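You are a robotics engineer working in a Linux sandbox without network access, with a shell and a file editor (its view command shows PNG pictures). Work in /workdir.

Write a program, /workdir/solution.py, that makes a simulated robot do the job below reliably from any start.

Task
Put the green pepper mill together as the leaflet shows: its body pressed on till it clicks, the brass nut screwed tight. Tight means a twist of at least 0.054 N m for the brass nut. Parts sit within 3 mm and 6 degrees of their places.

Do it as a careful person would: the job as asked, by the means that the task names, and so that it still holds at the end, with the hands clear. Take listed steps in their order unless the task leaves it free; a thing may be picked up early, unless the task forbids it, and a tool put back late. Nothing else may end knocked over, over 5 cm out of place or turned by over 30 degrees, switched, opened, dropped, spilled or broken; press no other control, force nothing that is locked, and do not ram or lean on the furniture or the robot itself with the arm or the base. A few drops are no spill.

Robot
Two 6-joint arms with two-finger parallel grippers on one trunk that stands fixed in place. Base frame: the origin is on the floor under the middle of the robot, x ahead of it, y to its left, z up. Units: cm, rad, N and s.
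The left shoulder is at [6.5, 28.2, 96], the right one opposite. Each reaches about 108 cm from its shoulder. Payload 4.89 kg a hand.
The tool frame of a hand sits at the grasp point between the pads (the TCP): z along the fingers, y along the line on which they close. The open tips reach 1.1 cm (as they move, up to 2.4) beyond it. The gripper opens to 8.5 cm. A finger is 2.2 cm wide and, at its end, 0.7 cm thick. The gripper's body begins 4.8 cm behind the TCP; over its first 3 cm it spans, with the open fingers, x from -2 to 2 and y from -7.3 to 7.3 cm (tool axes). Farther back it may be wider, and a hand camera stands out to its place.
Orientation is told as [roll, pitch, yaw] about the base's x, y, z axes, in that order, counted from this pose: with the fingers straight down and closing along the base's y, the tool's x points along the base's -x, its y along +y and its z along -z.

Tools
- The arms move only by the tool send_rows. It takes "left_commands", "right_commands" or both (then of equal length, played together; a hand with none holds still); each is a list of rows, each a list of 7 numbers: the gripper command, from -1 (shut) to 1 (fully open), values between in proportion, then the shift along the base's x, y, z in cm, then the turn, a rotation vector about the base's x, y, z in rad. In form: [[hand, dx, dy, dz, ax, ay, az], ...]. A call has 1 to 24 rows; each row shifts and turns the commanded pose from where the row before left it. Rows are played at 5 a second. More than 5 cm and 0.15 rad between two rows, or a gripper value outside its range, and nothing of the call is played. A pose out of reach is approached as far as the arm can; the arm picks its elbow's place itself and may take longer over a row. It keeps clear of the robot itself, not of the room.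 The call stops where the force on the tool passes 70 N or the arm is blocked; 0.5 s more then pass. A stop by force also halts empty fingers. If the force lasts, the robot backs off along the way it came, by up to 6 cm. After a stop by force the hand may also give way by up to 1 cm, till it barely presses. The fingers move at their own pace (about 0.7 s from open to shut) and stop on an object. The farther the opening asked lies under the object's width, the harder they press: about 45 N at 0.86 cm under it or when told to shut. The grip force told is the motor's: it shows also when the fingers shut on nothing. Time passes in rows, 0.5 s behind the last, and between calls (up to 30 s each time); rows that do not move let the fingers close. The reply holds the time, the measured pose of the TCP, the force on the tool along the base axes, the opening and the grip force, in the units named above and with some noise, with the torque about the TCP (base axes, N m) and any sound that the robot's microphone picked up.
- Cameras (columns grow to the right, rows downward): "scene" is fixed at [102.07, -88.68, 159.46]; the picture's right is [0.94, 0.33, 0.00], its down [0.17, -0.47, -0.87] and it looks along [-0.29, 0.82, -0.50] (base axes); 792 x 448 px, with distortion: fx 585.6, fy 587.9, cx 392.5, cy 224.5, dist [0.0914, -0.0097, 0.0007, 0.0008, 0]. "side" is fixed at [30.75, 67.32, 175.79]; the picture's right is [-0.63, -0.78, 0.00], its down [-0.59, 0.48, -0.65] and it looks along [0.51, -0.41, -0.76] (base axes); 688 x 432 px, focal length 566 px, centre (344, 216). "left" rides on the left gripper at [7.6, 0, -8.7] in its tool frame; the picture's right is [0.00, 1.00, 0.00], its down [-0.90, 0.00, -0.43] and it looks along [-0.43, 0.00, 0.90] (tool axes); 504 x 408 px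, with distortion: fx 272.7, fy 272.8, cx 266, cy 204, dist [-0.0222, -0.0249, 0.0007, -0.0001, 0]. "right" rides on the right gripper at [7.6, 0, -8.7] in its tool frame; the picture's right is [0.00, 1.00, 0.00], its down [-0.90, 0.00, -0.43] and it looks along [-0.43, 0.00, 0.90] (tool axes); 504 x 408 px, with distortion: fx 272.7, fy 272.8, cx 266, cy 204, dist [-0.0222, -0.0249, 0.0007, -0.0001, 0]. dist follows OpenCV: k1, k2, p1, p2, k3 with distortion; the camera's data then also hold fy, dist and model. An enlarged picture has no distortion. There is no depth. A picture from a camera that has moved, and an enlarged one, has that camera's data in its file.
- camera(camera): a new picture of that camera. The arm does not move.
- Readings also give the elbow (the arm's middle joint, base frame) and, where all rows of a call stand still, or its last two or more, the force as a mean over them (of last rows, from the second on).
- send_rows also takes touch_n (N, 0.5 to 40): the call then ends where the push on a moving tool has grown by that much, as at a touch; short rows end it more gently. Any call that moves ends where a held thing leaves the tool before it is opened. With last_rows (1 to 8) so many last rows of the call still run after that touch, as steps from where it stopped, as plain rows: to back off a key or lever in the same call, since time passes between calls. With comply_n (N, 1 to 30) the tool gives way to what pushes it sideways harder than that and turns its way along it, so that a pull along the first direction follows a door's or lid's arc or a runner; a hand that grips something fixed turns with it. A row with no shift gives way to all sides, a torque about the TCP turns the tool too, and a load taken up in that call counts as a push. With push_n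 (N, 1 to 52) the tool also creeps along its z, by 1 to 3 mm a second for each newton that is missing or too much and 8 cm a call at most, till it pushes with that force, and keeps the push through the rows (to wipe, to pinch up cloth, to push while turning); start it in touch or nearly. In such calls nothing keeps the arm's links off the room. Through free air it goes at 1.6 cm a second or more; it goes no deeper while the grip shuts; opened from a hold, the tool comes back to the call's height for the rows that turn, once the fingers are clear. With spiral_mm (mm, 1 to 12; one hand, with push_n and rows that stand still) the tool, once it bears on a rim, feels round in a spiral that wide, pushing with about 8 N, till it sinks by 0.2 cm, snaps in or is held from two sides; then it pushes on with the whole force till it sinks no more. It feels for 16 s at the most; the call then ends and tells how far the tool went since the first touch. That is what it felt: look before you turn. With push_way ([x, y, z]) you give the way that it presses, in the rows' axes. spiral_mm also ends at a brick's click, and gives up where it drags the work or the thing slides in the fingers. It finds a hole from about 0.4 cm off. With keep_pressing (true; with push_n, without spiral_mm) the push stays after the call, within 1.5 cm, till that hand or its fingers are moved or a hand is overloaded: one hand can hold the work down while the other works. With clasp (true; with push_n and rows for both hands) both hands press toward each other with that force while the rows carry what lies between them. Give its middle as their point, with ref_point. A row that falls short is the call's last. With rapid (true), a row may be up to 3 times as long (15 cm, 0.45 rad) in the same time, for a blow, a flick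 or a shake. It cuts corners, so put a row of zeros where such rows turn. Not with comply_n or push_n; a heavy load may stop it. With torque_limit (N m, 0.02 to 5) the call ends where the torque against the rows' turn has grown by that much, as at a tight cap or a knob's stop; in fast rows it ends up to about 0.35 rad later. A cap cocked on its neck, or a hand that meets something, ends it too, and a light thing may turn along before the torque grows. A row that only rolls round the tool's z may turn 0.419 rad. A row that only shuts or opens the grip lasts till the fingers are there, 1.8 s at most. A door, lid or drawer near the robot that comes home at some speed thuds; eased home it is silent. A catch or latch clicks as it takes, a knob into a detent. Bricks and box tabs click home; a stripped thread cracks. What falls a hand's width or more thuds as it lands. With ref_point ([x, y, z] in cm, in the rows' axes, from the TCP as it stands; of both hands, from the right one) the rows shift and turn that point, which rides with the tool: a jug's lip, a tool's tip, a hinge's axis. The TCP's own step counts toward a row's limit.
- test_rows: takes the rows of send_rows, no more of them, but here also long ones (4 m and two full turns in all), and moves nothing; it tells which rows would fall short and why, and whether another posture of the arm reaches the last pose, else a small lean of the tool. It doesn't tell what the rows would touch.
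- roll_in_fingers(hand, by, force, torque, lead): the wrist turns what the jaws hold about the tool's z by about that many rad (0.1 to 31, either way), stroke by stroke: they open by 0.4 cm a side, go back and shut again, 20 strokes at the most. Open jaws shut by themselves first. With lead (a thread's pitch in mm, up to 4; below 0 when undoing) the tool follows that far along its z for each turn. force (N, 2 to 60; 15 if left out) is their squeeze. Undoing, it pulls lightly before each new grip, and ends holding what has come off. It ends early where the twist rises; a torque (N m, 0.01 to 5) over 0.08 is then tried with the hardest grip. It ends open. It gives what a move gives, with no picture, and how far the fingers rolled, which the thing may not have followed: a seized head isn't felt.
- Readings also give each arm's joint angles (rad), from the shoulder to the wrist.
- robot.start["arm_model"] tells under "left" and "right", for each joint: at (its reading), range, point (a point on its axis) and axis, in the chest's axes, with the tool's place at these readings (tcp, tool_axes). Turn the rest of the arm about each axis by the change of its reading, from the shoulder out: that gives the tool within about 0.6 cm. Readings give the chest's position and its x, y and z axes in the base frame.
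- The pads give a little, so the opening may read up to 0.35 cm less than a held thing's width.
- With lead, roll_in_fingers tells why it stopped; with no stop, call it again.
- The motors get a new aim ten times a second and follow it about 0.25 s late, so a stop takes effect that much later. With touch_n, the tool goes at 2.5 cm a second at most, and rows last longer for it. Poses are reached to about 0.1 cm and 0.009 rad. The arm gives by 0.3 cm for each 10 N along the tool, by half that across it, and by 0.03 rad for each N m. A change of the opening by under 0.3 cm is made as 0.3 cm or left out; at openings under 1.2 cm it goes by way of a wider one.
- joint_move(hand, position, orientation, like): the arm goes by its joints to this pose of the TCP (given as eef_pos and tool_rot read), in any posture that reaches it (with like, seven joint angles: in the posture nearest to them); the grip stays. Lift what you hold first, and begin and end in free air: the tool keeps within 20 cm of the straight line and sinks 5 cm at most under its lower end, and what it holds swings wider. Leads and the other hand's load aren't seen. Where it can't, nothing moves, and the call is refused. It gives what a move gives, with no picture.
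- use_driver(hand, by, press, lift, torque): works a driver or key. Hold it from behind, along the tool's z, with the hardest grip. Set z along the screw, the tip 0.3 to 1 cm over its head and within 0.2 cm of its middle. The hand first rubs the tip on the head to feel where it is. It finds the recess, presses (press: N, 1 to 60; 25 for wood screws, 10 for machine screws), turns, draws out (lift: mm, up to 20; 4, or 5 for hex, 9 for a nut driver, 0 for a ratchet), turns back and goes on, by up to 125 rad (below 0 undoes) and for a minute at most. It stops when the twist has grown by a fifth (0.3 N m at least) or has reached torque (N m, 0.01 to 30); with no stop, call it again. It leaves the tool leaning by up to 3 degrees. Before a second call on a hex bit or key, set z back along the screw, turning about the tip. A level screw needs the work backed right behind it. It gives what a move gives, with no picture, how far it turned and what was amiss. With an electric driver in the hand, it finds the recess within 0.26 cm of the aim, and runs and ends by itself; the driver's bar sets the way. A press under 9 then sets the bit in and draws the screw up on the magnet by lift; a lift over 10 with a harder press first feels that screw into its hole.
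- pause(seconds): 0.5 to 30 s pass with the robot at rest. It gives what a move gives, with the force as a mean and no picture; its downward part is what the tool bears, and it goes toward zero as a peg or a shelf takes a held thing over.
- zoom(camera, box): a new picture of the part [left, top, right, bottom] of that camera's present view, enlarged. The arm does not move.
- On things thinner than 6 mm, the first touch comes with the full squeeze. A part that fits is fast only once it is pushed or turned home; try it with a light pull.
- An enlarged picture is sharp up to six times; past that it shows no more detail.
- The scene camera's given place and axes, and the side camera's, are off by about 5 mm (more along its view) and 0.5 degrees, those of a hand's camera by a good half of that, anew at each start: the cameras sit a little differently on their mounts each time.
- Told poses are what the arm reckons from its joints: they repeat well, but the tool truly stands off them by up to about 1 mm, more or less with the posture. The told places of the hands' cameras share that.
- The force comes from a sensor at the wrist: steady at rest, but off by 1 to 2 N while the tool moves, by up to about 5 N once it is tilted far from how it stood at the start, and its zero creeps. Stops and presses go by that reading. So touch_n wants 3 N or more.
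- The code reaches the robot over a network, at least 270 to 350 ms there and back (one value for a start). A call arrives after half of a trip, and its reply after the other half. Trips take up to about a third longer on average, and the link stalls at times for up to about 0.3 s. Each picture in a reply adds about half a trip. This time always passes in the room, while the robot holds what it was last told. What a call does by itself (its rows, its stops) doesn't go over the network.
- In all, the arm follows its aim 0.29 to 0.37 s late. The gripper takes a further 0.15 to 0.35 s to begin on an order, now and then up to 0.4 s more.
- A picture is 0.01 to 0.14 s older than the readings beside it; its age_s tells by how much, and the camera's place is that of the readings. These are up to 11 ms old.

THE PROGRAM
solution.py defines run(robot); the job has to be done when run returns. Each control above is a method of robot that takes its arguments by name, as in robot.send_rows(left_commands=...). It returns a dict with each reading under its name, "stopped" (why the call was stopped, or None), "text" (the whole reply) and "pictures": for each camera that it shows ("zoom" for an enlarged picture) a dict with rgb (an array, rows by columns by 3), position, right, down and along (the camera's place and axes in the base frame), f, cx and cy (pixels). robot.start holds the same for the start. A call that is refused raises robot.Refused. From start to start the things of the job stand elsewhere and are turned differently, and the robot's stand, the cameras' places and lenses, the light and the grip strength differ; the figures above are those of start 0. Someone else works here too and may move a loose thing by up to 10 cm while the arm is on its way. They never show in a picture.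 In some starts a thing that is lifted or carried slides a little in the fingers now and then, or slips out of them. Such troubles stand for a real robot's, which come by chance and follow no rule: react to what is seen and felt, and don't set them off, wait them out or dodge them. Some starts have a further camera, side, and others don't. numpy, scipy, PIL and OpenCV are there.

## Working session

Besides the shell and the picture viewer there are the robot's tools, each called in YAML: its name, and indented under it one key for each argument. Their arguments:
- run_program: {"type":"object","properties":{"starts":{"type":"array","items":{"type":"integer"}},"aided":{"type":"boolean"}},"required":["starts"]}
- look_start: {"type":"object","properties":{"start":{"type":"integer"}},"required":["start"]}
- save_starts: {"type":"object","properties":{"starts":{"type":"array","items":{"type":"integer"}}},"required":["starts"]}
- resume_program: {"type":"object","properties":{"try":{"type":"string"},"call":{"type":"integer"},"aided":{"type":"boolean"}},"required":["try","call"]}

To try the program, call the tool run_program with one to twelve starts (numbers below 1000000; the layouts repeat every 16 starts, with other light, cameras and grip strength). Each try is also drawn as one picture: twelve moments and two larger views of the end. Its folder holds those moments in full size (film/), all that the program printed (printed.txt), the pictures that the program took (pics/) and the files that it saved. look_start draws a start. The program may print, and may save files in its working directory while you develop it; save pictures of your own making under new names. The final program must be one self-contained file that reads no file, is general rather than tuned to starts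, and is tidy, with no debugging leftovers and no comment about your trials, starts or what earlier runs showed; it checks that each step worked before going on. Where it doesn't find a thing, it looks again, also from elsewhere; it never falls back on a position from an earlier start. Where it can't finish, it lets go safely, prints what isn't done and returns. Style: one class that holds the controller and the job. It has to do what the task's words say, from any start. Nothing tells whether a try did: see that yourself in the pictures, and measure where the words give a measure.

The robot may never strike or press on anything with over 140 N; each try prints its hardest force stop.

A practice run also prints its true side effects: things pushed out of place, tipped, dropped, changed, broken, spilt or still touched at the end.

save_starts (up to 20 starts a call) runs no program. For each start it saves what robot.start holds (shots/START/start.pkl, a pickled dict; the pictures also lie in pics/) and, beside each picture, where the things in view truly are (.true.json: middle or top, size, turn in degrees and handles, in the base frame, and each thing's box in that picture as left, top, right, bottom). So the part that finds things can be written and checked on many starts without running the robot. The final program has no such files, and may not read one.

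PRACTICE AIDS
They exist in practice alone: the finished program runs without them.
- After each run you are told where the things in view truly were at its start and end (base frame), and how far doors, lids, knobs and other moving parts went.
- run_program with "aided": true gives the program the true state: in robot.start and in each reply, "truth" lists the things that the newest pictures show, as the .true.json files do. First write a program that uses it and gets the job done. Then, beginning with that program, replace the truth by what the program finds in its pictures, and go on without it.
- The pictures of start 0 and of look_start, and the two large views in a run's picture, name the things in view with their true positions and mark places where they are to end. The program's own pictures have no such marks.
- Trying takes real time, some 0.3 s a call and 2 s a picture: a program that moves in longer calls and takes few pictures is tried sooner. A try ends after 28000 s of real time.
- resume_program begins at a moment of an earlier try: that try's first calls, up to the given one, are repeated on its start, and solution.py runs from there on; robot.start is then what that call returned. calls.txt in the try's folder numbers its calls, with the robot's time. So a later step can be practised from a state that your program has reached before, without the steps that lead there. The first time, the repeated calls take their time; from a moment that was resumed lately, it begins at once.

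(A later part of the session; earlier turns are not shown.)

run_program:
  starts: [0,1,2,3,4,5]
  aided: true

```text
start 0: the program ran to its end; ended at 772 s after 321 calls; force stops 0; side effects: none; picture: runs/026_start0/film.png
truly, at the start (base frame, cm): mill foot middle [82.5, 7.3, 91.3], turned -104.0 degrees; mill shaft middle [90.5, -10.0, 99.7], turned -90.0 degrees; grinding ring middle [87.2, 19.5, 90.9], turned -161.0 degrees; mill spring middle [81.2, -18.9, 91.2], turned -92.0 degrees; shaft guide middle [71.6, 19.5, 91.3], turned 53.0 degrees; green mill top middle [72.6, 3.8, 92.2], turned 130.0 degrees; green mill body middle [78.8, -9.2, 92.7], turned 110.0 degrees; brass nut middle [83.5, 0.8, 90.8], turned 7.0 degrees; dish cloth middle [81.7, -33.2, 90.1], its own corners [[69.6, -20.8, 90.3], [69.1, -44.4, 90.1], [93.0, -45.1, 90.1], [93.5, -21.4, 90.1]], 100% lying open; shaft rack middle [90.5, -10.0, 90.9], turned -90.0 degrees; leaflet middle [82.2, 46.9, 103.3], turned -89.0 degrees
truly, at the end (base frame, cm): mill foot middle [73.6, 11.9, 91.3], turned 76.0 degrees; mill shaft middle [73.6, 12.0, 99.6], turned -77.0 degrees; grinding ring middle [73.6, 12.0, 92.5], turned -161.0 degrees; mill spring middle [73.5, 11.9, 94.4], turned 177.0 degrees; shaft guide middle [73.6, 11.9, 102.9], turned 97.0 degrees; green mill top middle [73.6, 12.0, 105.3], turned 23.0 degrees; green mill body middle [73.6, 11.9, 97.2], turned -148.0 degrees; brass nut middle [73.6, 12.0, 108.3], turned -56.0 degrees
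truly, parts that move: salt mill head turns from 0 (shut) to 360 (open) degrees: 0 at the start, 0 to 0 on the way, 0 at the end; salt mill nut turns from 0 (shut) to 180 (open) degrees: 0 at the start, 0 to 0 on the way, 0 at the end; kitchen scale tare button slides from 0 (shut) to 2 (open) mm: -0 at the start, -0 to -0 on the way, -0 at the end; kettle switch turns from 0 (shut) to 14 (open) degrees: 0 at the start, 0 to 0 on the way, 0 at the end

start 1: the program ran to its end; ended at 159 s after 99 calls; force stops 0; side effects: gm shaft is still touched; picture: runs/026_start1/film.png
truly, at the start (base frame, cm): mill foot middle [71.3, 0.0, 91.3], turned -156.0 degrees; mill shaft middle [75.5, -10.0, 99.7], turned -90.0 degrees; grinding ring middle [73.6, -17.8, 90.9], turned -76.0 degrees; mill spring middle [64.6, -3.7, 91.2], turned -131.0 degrees; shaft guide middle [61.8, -9.8, 91.3], turned 154.0 degrees; green mill top middle [72.0, 11.0, 92.2], turned -32.0 degrees; green mill body middle [56.5, 17.5, 92.7], turned -53.0 degrees; brass nut middle [60.1, -16.7, 90.8], turned -128.0 degrees; dish cloth middle [66.7, -33.2, 90.1], its own corners [[54.6, -20.8, 90.3], [54.1, -44.5, 90.1], [78.0, -45.1, 90.1], [78.5, -21.4, 90.1]], 100% lying open; shaft rack middle [75.5, -10.0, 90.9], turned -90.0 degrees; leaflet middle [65.2, 46.9, 103.3], turned -88.0 degrees
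truly, at the end (base frame, cm): mill foot middle [71.2, 0.0, 91.3], turned -156.0 degrees; mill shaft middle [71.2, -0.1, 102.2], turned -76.0 degrees; grinding ring middle [73.6, -17.8, 90.9], turned -76.0 degrees; mill spring middle [64.6, -3.7, 91.2], turned -131.0 degrees; shaft guide middle [61.8, -9.8, 91.3], turned 154.0 degrees; green mill top middle [72.0, 11.0, 92.2], turned -32.0 degrees; green mill body middle [56.5, 17.5, 92.7], turned -53.0 degrees; brass nut middle [60.1, -16.7, 90.8], turned -128.0 degrees; shaft rack middle [75.5, -10.0, 90.9], turned -90.0 degrees; frying pan middle [96.0, 11.0, 94.3], turned -102.0 degrees; dish cloth middle [66.7, -33.2, 90.1], its own corners [[54.6, -20.8, 90.3], [54.1, -44.5, 90.1], [78.0, -45.1, 90.1], [78.5, -21.4, 90.1]], 100% lying open; oven glove middle [90.1, -33.9, 91.4], turned -85.0 degrees; leaflet middle [65.2, 46.9, 103.3], turned -88.0 degrees
truly, parts that move: salt mill nut turns from 0 (shut) to 180 (open) degrees: 0 at the start, 0 to 0 on the way, 0 at the end; salt mill head turns from 0 (shut) to 360 (open) degrees: 0 at the start, 0 to 0 on the way, 0 at the end; kitchen scale tare button slides from 0 (shut) to 2 (open) mm: -0 at the start, -0 to -0 on the way, -0 at the end; kettle switch turns from 0 (shut) to 14 (open) degrees: 0 at the start, 0 to 0 on the way, 0 at the end
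Trouble: the shaft stays 1.9 cm above its seat.
Trouble: the shaft can't be set down there.
Trouble: the shaft can't be set down there.
Trouble: the shaft can't be set down there.
Trouble: the shaft can't be set down there.
Not done: put on the shaft, put on the ring, put on the spring, put on the body, press the body home, put on the guide, put on the top, put on the nut, tighten the nut.
Trouble: the shaft can't be set down there.
Trouble: the shaft can't be set down there.
Trouble: the shaft can't be set down there.
Trouble: the shaft can't be set down there.
Trouble: the shaft can't be set down there.
CRASH

start 2: the program ran to its end; ended at 812 s after 339 calls; force stops 0; side effects: none; picture: runs/026_start2/film.png
truly, at the start (base frame, cm): mill foot middle [81.8, 5.8, 91.3], turned -6.0 degrees; mill shaft middle [85.5, -5.0, 99.7], turned -90.0 degrees; grinding ring middle [65.0, 17.0, 90.9], turned 167.0 degrees; mill spring middle [75.0, -0.5, 91.2], turned 56.0 degrees; shaft guide middle [68.1, -4.2, 91.3], turned -24.0 degrees; green mill top middle [74.2, 15.2, 92.2], turned -161.0 degrees; green mill body middle [67.1, 5.8, 92.7], turned 168.0 degrees; brass nut middle [84.5, 23.0, 90.8], turned -151.0 degrees; dish cloth middle [76.7, -28.2, 90.1], its own corners [[64.6, -15.8, 90.3], [64.1, -39.4, 90.1], [88.0, -40.1, 90.1], [88.5, -16.4, 90.1]], 100% lying open; leaflet middle [75.3, 50.7, 103.3], turned -87.0 degrees; shaft rack middle [85.5, -5.0, 90.9], turned -90.0 degrees
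truly, at the end (base frame, cm): mill foot middle [67.7, -10.8, 91.3], turned 111.0 degrees; mill shaft middle [67.7, -10.8, 99.6], turned -81.0 degrees; grinding ring middle [67.7, -10.8, 92.5], turned 137.0 degrees; mill spring middle [67.6, -10.8, 94.4], turned -55.0 degrees; shaft guide middle [67.7, -10.8, 102.9], turned 81.0 degrees; green mill top middle [67.7, -10.8, 105.3], turned -165.0 degrees; green mill body middle [67.7, -10.8, 97.2], turned -166.0 degrees; brass nut middle [67.7, -10.8, 108.3], turned 130.0 degrees
truly, parts that move: salt mill head turns from 0 (shut) to 360 (open) degrees: 0 at the start, 0 to 0 on the way, 0 at the end; salt mill nut turns from 0 (shut) to 180 (open) degrees: 0 at the start, 0 to 0 on the way, 0 at the end; kitchen scale tare button slides from 0 (shut) to 2 (open) mm: -0 at the start, -0 to -0 on the way, -0 at the end; kettle switch turns from 0 (shut) to 14 (open) degrees: 0 at the start, 0 to 0 on the way, 0 at the end

start 3: the program ran to its end; ended at 830 s after 385 calls; force stops 0; side effects: none; picture: runs/026_start3/film.png
truly, at the start (base frame, cm): mill foot middle [78.2, -2.4, 91.3], turned 174.0 degrees; mill shaft middle [71.8, -11.9, 99.7], turned -98.0 degrees; grinding ring middle [70.0, -22.2, 90.9], turned 29.0 degrees; mill spring middle [71.8, -5.4, 91.2], turned 11.0 degrees; shaft guide middle [79.5, -10.3, 91.3], turned 3.0 degrees; green mill top middle [69.2, 11.5, 92.2], turned 39.0 degrees; green mill body middle [79.9, 10.8, 92.7], turned -49.0 degrees; brass nut middle [67.6, 3.0, 90.8], turned 62.0 degrees; shaft rack middle [71.8, -11.9, 90.9], turned -98.0 degrees; dish cloth middle [76.7, -38.2, 90.1], its own corners [[64.6, -25.8, 90.3], [64.1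, -49.4, 90.1], [88.0, -50.1, 90.1], [88.5, -26.4, 90.1]], 100% lying open
truly, at the end (base frame, cm): mill foot middle [75.5, -20.0, 91.3], turned -81.0 degrees; mill shaft middle [75.5, -20.0, 99.6], turned -79.0 degrees; grinding ring middle [75.6, -20.0, 92.5], turned 135.0 degrees; mill spring middle [75.5, -20.0, 94.4], turned -23.0 degrees; shaft guide middle [75.6, -20.0, 102.9], turned 78.0 degrees; green mill top middle [75.6, -20.0, 105.3], turned -162.0 degrees; green mill body middle [75.5, -20.0, 97.2], turned -166.0 degrees; brass nut middle [75.6, -20.0, 108.3], turned 76.0 degrees
truly, parts that move: salt mill nut turns from 0 (shut) to 180 (open) degrees: 0 at the start, 0 to 0 on the way, 0 at the end; salt mill head turns from 0 (shut) to 360 (open) degrees: 0 at the start, 0 to 0 on the way, 0 at the end; kettle switch turns from 0 (shut) to 14 (open) degrees: 0 at the start, 0 to 0 on the way, 0 at the end; kettle lid turns from 0 (shut) to 82 (open) degrees: -0 at the start, -0 to -0 on the way, -0 at the end

start 4: the program ran to its end; ended at 577 s after 296 calls; force stops 0; side effects: none; picture: runs/026_start4/film.png
truly, at the start (base frame, cm): mill foot middle [82.7, 0.9, 91.3], turned 141.0 degrees; mill shaft middle [82.0, -15.8, 99.7], turned -126.0 degrees; grinding ring middle [80.2, -7.2, 90.9], turned 165.0 degrees; mill spring middle [83.5, 8.2, 91.2], turned -85.0 degrees; shaft guide middle [70.9, 17.3, 91.3], turned 174.0 degrees; green mill top middle [72.0, -12.0, 92.2], turned -112.0 degrees; green mill body middle [84.6, 15.1, 92.7], turned -169.0 degrees; brass nut middle [73.1, 4.2, 90.8], turned -156.0 degrees; shaft rack middle [82.0, -15.8, 90.9], turned -126.0 degrees; dish cloth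 middle [81.7, -33.2, 90.1], its own corners [[69.6, -20.8, 90.3], [69.1, -44.4, 90.1], [93.0, -45.1, 90.1], [93.5, -21.4, 90.1]], 100% lying open; leaflet middle [83.0, 44.0, 103.3], turned -90.0 degrees
truly, at the end (base frame, cm): mill foot middle [75.4, -0.8, 91.3], turned 24.0 degrees; mill shaft middle [75.5, -0.8, 99.6], turned -119.0 degrees; grinding ring middle [75.5, -0.8, 92.5], turned 15.0 degrees; mill spring middle [75.5, -0.8, 94.4], turned -162.0 degrees; shaft guide middle [70.9, 17.3, 91.3], turned 174.0 degrees; green mill top middle [72.0, -12.0, 92.2], turned -112.0 degrees; green mill body middle [75.4, -0.8, 97.3], turned 151.0 degrees; brass nut middle [73.1, 4.2, 90.8], turned -156.0 degrees
truly, parts that move: salt mill head turns from 0 (shut) to 360 (open) degrees: 0 at the start, 0 to 0 on the way, 0 at the end; kettle switch turns from 0 (shut) to 14 (open) degrees: 0 at the start, 0 to 0 on the way, 0 at the end; kettle lid turns from 0 (shut) to 82 (open) degrees: -0 at the start, -0 to -0 on the way, -0 at the end; salt mill nut turns from 0 (shut) to 180 (open) degrees: 0 at the start, 0 to 0 on the way, 0 at the end
Trouble: the foot slipped out of the fingers.
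Trouble: the right arm can't go there.
Trouble: the right arm can't go there.
Trouble: the right arm can't go there.
Trouble: the right arm can't go there.
Trouble: the right arm can't go there.
Not done: press the body home, put on the guide, put on the top, put on the nut, tighten the nut.

start 5: the program ran to its end; ended at 394 s after 225 calls; force stops 0; side effects: none; picture: runs/026_start5/film.png
truly, at the start (base frame, cm): mill foot middle [71.5, -4.8, 91.3], turned 35.0 degrees; mill shaft middle [72.2, -25.5, 99.7], turned -103.0 degrees; grinding ring middle [73.2, -16.5, 90.9], turned -54.0 degrees; mill spring middle [62.6, -2.3, 91.2], turned 59.0 degrees; shaft guide middle [62.4, -18.2, 91.3], turned 137.0 degrees; green mill top middle [57.0, -3.1, 92.2], turned -80.0 degrees; green mill body middle [71.9, 6.0, 95.6], turned -101.0 degrees; brass nut middle [61.8, -25.2, 90.8], turned 106.0 degrees; leaflet middle [66.2, 32.8, 103.3], turned -89.0 degrees; salt mill nut middle [93.0, 29.0, 108.4], turned to 0.0 degrees (shut 0.0, open 180.0); salt mill head middle [93.0, 29.0, 105.2], turned to 0.0 degrees (shut 0.0, open 360.0); shaft rack middle [72.2, -25.5, 90.9], turned -103.0 degrees
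truly, at the end (base frame, cm): mill foot middle [74.5, -8.3, 91.3], turned -10.0 degrees; mill shaft middle [74.6, -8.3, 99.6], turned -76.0 degrees; grinding ring middle [74.6, -8.3, 92.5], turned -98.0 degrees; mill spring middle [59.8, -11.1, 91.2], turned -34.0 degrees; shaft guide middle [62.4, -18.2, 91.3], turned 137.0 degrees; green mill top middle [56.2, -10.0, 92.2], turned -81.0 degrees; green mill body middle [71.9, 6.0, 95.6], turned -101.0 degrees; brass nut middle [61.8, -25.2, 90.8], turned 106.0 degrees; leaflet middle [66.2, 32.8, 103.3], turned -89.0 degrees
truly, parts that move: salt mill nut turns from 0 (shut) to 180 (open) degrees: 0 at the start, 0 to 0 on the way, 0 at the end; salt mill head turns from 0 (shut) to 360 (open) degrees: 0 at the start, 0 to 0 on the way, 0 at the end; kitchen scale tare button slides from 0 (shut) to 2 (open) mm: -0 at the start, -0 to -0 on the way, -0 at the end; kettle switch turns from 0 (shut) to 14 (open) degrees: 0 at the start, 0 to 0 on the way, 0 at the end
Trouble: the spring isn't where it was.
Trouble: no hand can get at the spring.
Trouble: no hand can get at the spring.
Trouble: no hand can get at the spring.
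Trouble: no hand can get at the spring.
Not done: put on the spring, put on the body, press the body home, put on the guide, put on the top, put on the nut, tighten the nut.
```

```bash
cd /workdir && ls && wc -l src/* && cat dev/d.sh
```

```text
build.sh
dev
pics
runs
shots
solution.py
src
start0
summ.py
   22 src/a_head.py
   54 src/a_shapes.py
  182 src/b_geom.py
  120 src/c_cam.py
  175 src/d_fit.py
  115 src/e_find.py
  115 src/e_grasp.py
  135 src/f_job.py
   94 src/g_move.py
  250 src/h_look.py
  298 src/i_steps.py
 1560 total
#!/bin/bash
# d.sh RUN from_pattern n
grep -v "identify .* True" /workdir/runs/$1/dbg.txt | sed -n "/$2/,\$p" | head -${3:-30} | sed 's/  */ /g; s/\[ /[/g; s/ \]/]/g' | cut -c1-130
```

```bash
cd /workdir && cat src/a_head* src/a_shapes* src/b_geom*
```

```text
"""Assembles the pepper mill: foot, shaft, ring, spring, body, guide, top, nut.

Lengths are in cm. A pose is a 4 x 4 matrix in the base frame. A part's own
frame has its origin in the middle of its underside and z along its axis.
"""
import functools
import itertools

import cv2
import numpy as np
from scipy import ndimage
from scipy.optimize import least_squares
from scipy.sparse.csgraph import dijkstra
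from scipy.spatial.transform import Rotation

SIDE = {"left": 1, "right": -1}
OTHER = {"left": "right", "right": "left"}
UP = np.array([0.0, 0.0, 1.0])
DOWNWARD = np.diag([-1.0, 1.0, -1.0, 1.0])
FULL_OPENING = 8.5
PAD_HALF_WIDTH = 1.1

# Half-sections of the parts: corners (radius, height, whether the corner shows as a line).
PROFILE = {
    "foot": [(1.6, 0, 0), (3.1, 0, 1), (3.1, 0.2, 1), (3.1, 1.48, 1), (3.0, 1.6, 1), (2.25, 1.6, 0), (2.25, 2.5, 1),
             (2.14, 2.6, 1), (1.94, 2.6, 1), (1.84, 2.5, 1), (1.84, 1.6, 0), (1.48, 1.6, 1)],
    "shaft": [(0, 0, 0), (0.3, 0, 0), (0.3, 1.1, 0), (1.1, 1.1, 1), (0.72, 2.7, 1), (0.32, 2.7, 0), (0.32, 16.5, 0),
              (0.2, 16.9, 0), (0.2, 17.9, 0), (0.12, 18, 0), (0, 18, 0)],
    "ring": [(1.33, 0, 1), (1.79, 0, 1), (1.8, 1.8, 1), (1.04, 1.8, 1), (0.94, 1.6, 1)],
    "spring": [(0, 0, 0), (0.69, 0, 0), (0.69, 2.4, 0), (0, 2.4, 0)],
    "body": [(2.34, 0, 1), (2.76, 0, 1), (2.86, 0.9, 0), (2.79, 1.8, 0), (2.29, 3.8, 0), (2.08, 5.8, 0), (2.09, 7, 0),
             (2.28, 8.8, 0), (2.59, 10.3, 0), (2.6, 10.9, 0), (2.45, 11.2, 1), (1.56, 11.2, 1), (1.49, 11.06, 1),
             (1.45, 3.0, 0), (2.3, 1.2, 0)],
    "guide": [(0.64, 0, 1), (1.29, 0, 0), (1.45, 0.15, 0), (1.45, 1.2, 0), (1.9, 1.2, 1), (1.9, 1.5, 1), (0.9, 1.5, 0),
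              (0.9, 2.4, 1), (0.8, 2.5, 1), (0.47, 2.5, 1)],
    "top": [(0, 0, 0), (2.33, 0, 1), (2.35, 0.14, 1), (1.99, 0.53, 0), (2.51, 1.4, 0), (2.76, 2.43, 0), (2.57, 3.3, 0),
            (1.85, 4.08, 0), (0.9, 4.37, 0), (0, 4.4, 0)],
    "nut": [(0, 0, 0), (1.07, 0, 1), (1.09, 1.23, 0), (0.8, 1.6, 1), (0, 1.6, 0)],
}

# Edges of the fully open pads, in the tool frame.
PAD_LINES = [[(x0, s * y0, z0), (x1, s * y1, z1)] for s in (-1, 1) for (x0, y0, z0), (x1, y1, z1) in (
    ((-1.1, 4.26, -2.62), (-1.1, 4.26, 0.4)), ((1.1, 4.41, -2.62), (1.1, 4.41, 0.4)),
    ((1.1, 4.92, -2.62), (1.1, 4.92, 0.4)), ((-1.1, 4.28, -2.62), (-1.1, 4.42, -2.62)),
    ((1.1, 4.41, -2.62), (-1.1, 4.41, -2.62)), ((1.0, 4.33, 0.92), (1.0, 4.8, 0.92)))]
HEIGHT = {name: max(corner[1] for corner in profile) for name, profile in PROFILE.items()}
RADIUS = {name: max(corner[0] for corner in profile) for name, profile in PROFILE.items()}

# The leaflet's easel: half its depth and length, its height, and how far behind its middle the top edge lies.
LEAFLET = (9.65, 21.0, 26.5, 5.6)

# Cylinders (radius, bottom, top) that cover each thing.
BANDS = {name: [(RADIUS[name], 0, HEIGHT[name])] for name in PROFILE}
BANDS.update(foot=[(3.1, 0, 1.6), (2.25, 1.6, 2.6)], shaft=[(1.1, 1.1, 2.7), (0.42, 0, 18)], rack=[(4.6, 0, 1.8)],
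             body=[(2.86, 0, 3.2), (2.6, 3.2, 11.2)], guide=[(1.9, 0, 1.5), (0.9, 1.5, 2.5)])

# The leaflet's order, and how high above the counter each part comes to rest (the nut: before it is turned).
SEAT = {"foot": 0.0, "shaft": 0.56, "ring": 1.6, "spring": 3.2, "body": 1.65, "guide": 11.6, "top": 13.1, "nut": 18.0}
ORDER = list(SEAT)[1:]
SHAFT_TIP = SEAT["shaft"] + HEIGHT["shaft"]
SHAFT_IN_RACK = 0.7
SQUARE = (0.3, 2.7, 16.5)

# How wide each part is where it is held.
WIDTH = {"foot": 4.5, "shaft": 0.6, "ring": 3.55, "spring": 1.4, "body": 4.25, "guide": 1.8, "top": 5.45, "nut": 2.15}
SLACK, BACK_OFF = 1.6, 6.0

# Colours as tones (see there) over those of the counter: middle and spread.
COLOUR = {
    "counter": ((0, 0, 0), (0.35, 0.15, 0.1)), "steel": ((0.4, -0.3, -0.15), (0.35, 0.12, 0.08)),
    "white": ((1.0, -0.33, -0.14), (0.3, 0.15, 0.12)), "green": ((0, -1.15, 0.13), (0.6, 0.35, 0.15)),
    "brass": ((0.15, 0.15, 0.88), (0.6, 0.25, 0.3)), "wood": ((0.53, 0.05, 0.26), (0.25, 0.12, 0.1)),
    "card": ((0.7, -0.3, -0.1), (0.6, 0.15, 0.12)),
}
COLOUR_OF = {"foot": "steel", "shaft": "steel", "ring": "white", "spring": "steel", "body": "green",
             "guide": "white", "top": "green", "nut": "brass", "rack": "wood"}

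# ------------------------------------------------------------------ geometry

def shift(x=0.0, y=0.0, z=0.0):
    pose = np.eye(4)
    pose[:3, 3] = x, y, z
    return pose


def turn(axis, angle):
    """Pose, or poses, turned about an axis through the origin."""
    angle = np.asarray(angle, float)
    axis = np.eye(3)["xyz".index(axis)] if isinstance(axis, str) else axis
    pose = np.tile(np.eye(4), angle.shape + (1, 1))
    rotation = Rotation.from_rotvec(angle.reshape(-1, 1) * axis).as_matrix()
    pose[..., :3, :3] = rotation.reshape(angle.shape + (3, 3))
    return pose


def mapped(pose, points):
    """Points (n, 3) of a frame, or of several frames, in the frame above."""
    return points @ np.swapaxes(pose[..., :3, :3], -1, -2) + pose[..., None, :3, 3]


def inverted(pose):
    return np.linalg.inv(pose)


def length(vectors):
    return np.linalg.norm(vectors, axis=-1)


def unit(vectors):
    return vectors / (length(vectors)[..., None] + 1e-12)


def dot(a, b):
    return np.sum(a * b, axis=-1)


def rotation_between(start, end):
    return Rotation.from_matrix(end[..., :3, :3] @ np.swapaxes(start[..., :3, :3], -1, -2)).as_rotvec()


def lean(pose):
    """Angle of a frame's z from the vertical, in degrees."""
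    return float(np.degrees(np.arccos(np.clip(pose[2, 2], -1, 1))))


def is_lying(pose):
    return 10 < lean(pose) < 170


def heading(pose):
    return float(np.arctan2(pose[1, 0], pose[0, 0]))


def pointing(tilt, azimuth):
    """The tool tilted from straight down, camera underneath, toward an azimuth (degrees)."""
    return turn("z", np.radians(azimuth)) @ turn("y", -np.radians(tilt)) @ DOWNWARD


def box(pose, half):
    return "box", inverted(pose), np.array(half, float)


def cylinder(pose, radius, bottom, top):
    return "cylinder", inverted(pose @ shift(z=(bottom + top) / 2)), np.array([radius, (top - bottom) / 2])


def wedge(pose, *size):
    return "wedge", inverted(pose), np.array(size)


def distance(points, solid):
    """Signed distance of points from a box, a cylinder or a wedge."""
    kind, to_local, size = solid
    x, y, z = np.moveaxis(points @ to_local[:3, :3].T + to_local[:3, 3], -1, 0)
    if kind == "cylinder":
        gaps = [np.hypot(x, y) - size[0], abs(z) - size[1]]
    elif kind == "wedge":
        depth, half, height, ridge = size
        slopes = [(s * (x - ridge) * height + (z - height) * (depth - s * ridge)) / np.hypot(depth - s * ridge, height)
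                  for s in (-1, 1)]
        gaps = [np.max([*slopes, z - height], axis=0), abs(y) - half]
    else:
        gaps = [abs(x) - size[0], abs(y) - size[1], abs(z) - size[2]]
    outside = np.sqrt(sum(np.maximum(gap, 0) ** 2 for gap in gaps))
    return outside + np.minimum(functools.reduce(np.maximum, gaps), 0)


# ------------------------------------------------------------- arm and hand

SHOULDER = np.array([6.0, 42.0, 96.0])
UPPER_ARM, FOREARM, WRIST_OFFSET, WRIST_LINK, HAND_LENGTH = 42.5, 39.2, 13.4, 10.0, 24.2
ARM_SPHERES, BULKY_SPHERES = 26, 14
JOINT_LEVER = np.array([70.0, 50.0, 40.0, 25.0, 25.0, 12.0])


def arm_plane(swing):
    forward = np.stack([np.cos(swing), np.sin(swing), np.zeros_like(swing)], -1)
    return forward, np.cross(UP, forward)


def joints_for(side, poses):
    """Swing, shoulder, elbow, wrist pitch, wrist yaw and roll; the elbow is 0 out of reach."""
    x, z = poses[..., :3, 0], poses[..., :3, 2]
    wrist = poses[..., :3, 3] - HAND_LENGTH * z - SHOULDER * [1, side, 1]
    span = np.maximum(length(wrist[..., :2]), WRIST_OFFSET)
    swing = np.arctan2(wrist[..., 1], wrist[..., 0]) + side * np.arcsin(WRIST_OFFSET / span)
    forward, normal = arm_plane(swing)
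    link = unit(np.cross(z, normal))
    reach = wrist - WRIST_LINK * link
    out, up = dot(reach, forward), reach[..., 2]
    elbow = np.arccos(np.clip((out ** 2 + up ** 2 - UPPER_ARM ** 2 - FOREARM ** 2) / (2 * UPPER_ARM * FOREARM), -1, 1))
    shoulder = np.arctan2(out, up) - np.arctan2(FOREARM * np.sin(elbow), UPPER_ARM + FOREARM * np.cos(elbow))
    pitch = np.arctan2(-link[..., 2], dot(link, forward))
    yaw = np.arccos(np.clip(-side * dot(z, normal), -1, 1))
    roll = np.arctan2(side * dot(np.cross(z, link), x), -dot(link, x))
    return np.stack([swing, shoulder, elbow, pitch, yaw, roll], -1)


def arm_at(side, joints):
    """The tool's poses and the centres and radii of spheres that cover the arm."""
    swing, shoulder, elbow, pitch, yaw, roll = (joints[..., i, None] for i in range(6))
    forward, normal = arm_plane(swing[..., 0])
    inward = -side * normal
    base = SHOULDER * [1, side, 1]
    knee = base + UPPER_ARM * (np.sin(shoulder) * forward + np.cos(shoulder) * UP)
    end = knee + FOREARM * (np.sin(shoulder + elbow) * forward + np.cos(shoulder + elbow) * UP)
    link = np.cos(pitch) * forward - np.sin(pitch) * UP
    z = np.cos(yaw) * inward + np.sin(yaw) * np.cross(normal, link)
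    x = -np.cos(roll) * link + side * np.sin(roll) * np.cross(z, link)
    corner = end + WRIST_OFFSET * inward
    wrist = corner + WRIST_LINK * link
    poses = np.tile(np.eye(4), joints.shape[:-1] + (1, 1))
    poses[..., :3, :] = np.stack([x, np.cross(z, x), z, wrist + HAND_LENGTH * z], -1)
    spheres = [(knee + (end - knee) * t + 0.7 * inward, 5.2) for t in np.linspace(0.1, 0.9, 9)]
    spheres += [(end + t * inward, 5.5) for t in (-1.5, 2, 6, 10, 13.4)]
    spheres += [(knee + t * inward, 7.0) for t in (2, 8, 14)]
    spheres += [(corner + t * link, 5.3) for t in (-1.5, 3.5, 7, 11)]
    spheres += [(wrist + t * z, 5.2) for t in (-2, 2, 5.5, 9, 12)]
    return poses, np.stack([c for c, _ in spheres], -2), np.array([r for _, r in spheres])


def joint_room(joints):
    """How far a posture stays from joint limits and singularities, scaled like a gap in cm."""
    _, shoulder, elbow, pitch, yaw, roll = np.moveaxis(joints, -1, 0)
    return np.min([10 * (elbow - 0.2), 10 * (2.7 - elbow), 5 * (yaw - 0.35), 5 * (2.75 - yaw),
                   10 * (2.95 - abs(roll)), 10 * (2.0 - abs(pitch)), 10 * (1.6 - abs(shoulder))], axis=0)


def finger_reach(opening):
    return float(np.interp(opening, [0, 2, 4, 6, 8.5], [2.45, 2.47, 2.3, 1.94, 1.15]))


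@functools.lru_cache(None)
def hand_spheres(opening):
    """Rows of x, y, z and radius in the tool frame; the first rows are the bulky parts."""
    tip, half = finger_reach(opening), opening / 2
    spheres = [(x, y, z, 2.3) for x, z in ((7.6, -9.3), (8.0, -10.6), (4.6, -10.5)) for y in (-0.7, 0.7)]
    spheres += [(-4.1, y, z, 2.1) for y in (-0.6, 0.6) for z in (-9.1, -11.2)]
    spheres += [(0, y, -7.0, 2.6) for y in (-3, 0, 3)] + [(0, 0, -10.5, 4.0)]
    for s in (-1, 1):
        spheres += [(x, s * (half + 0.35), tip - z, 0.4) for x in (-0.75, 0, 0.75) for z in (0.4, 1.3, 2.3, 3.3)]
        spheres += [(x, s * (half + y), tip - 0.05, 0.05) for x in (-1.05, 1.05) for y in (0.05, 0.65)]
        for x in (-0.65, 0.65):
            spheres += [(x, s * (half + 0.85), tip - z, 0.75) for z in (1.5, 2.8)]
            spheres += [(x, s * (half + y), tip - z, 1.2) for y, z in ((1.1, 4.6), (2.2, 5.6))]
            spheres += [(x, s * (3.2 + 0.65 * half), -4.8, 1.5), (x, s * (5.0 + 0.27 * half), -7.4, 1.7)]
    return np.array(spheres, float)


def hand_solids(tool, opening):
    """Boxes for what of the hand may hide things from its own camera."""
    tip, half = finger_reach(opening), opening / 2
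    solids = [box(tool @ shift(z=-7.5), (2.1, 7.5, 2.9))]
    for s in (-1, 1):
        solids.append(box(tool @ shift(0, s * (half + 0.37), tip - 1.9), (1.15, 0.42, 1.95)))
        solids.append(box(tool @ shift(0, s * (half + 1.1), tip - 2.6), (1.2, 0.55, 1.9)))
        solids.append(box(tool @ shift(0, s * (half / 2 + 3.2), tip - 5.8), (2.0, 3.7 - half / 2 + 0.5, 2.1)))
    return solids
```

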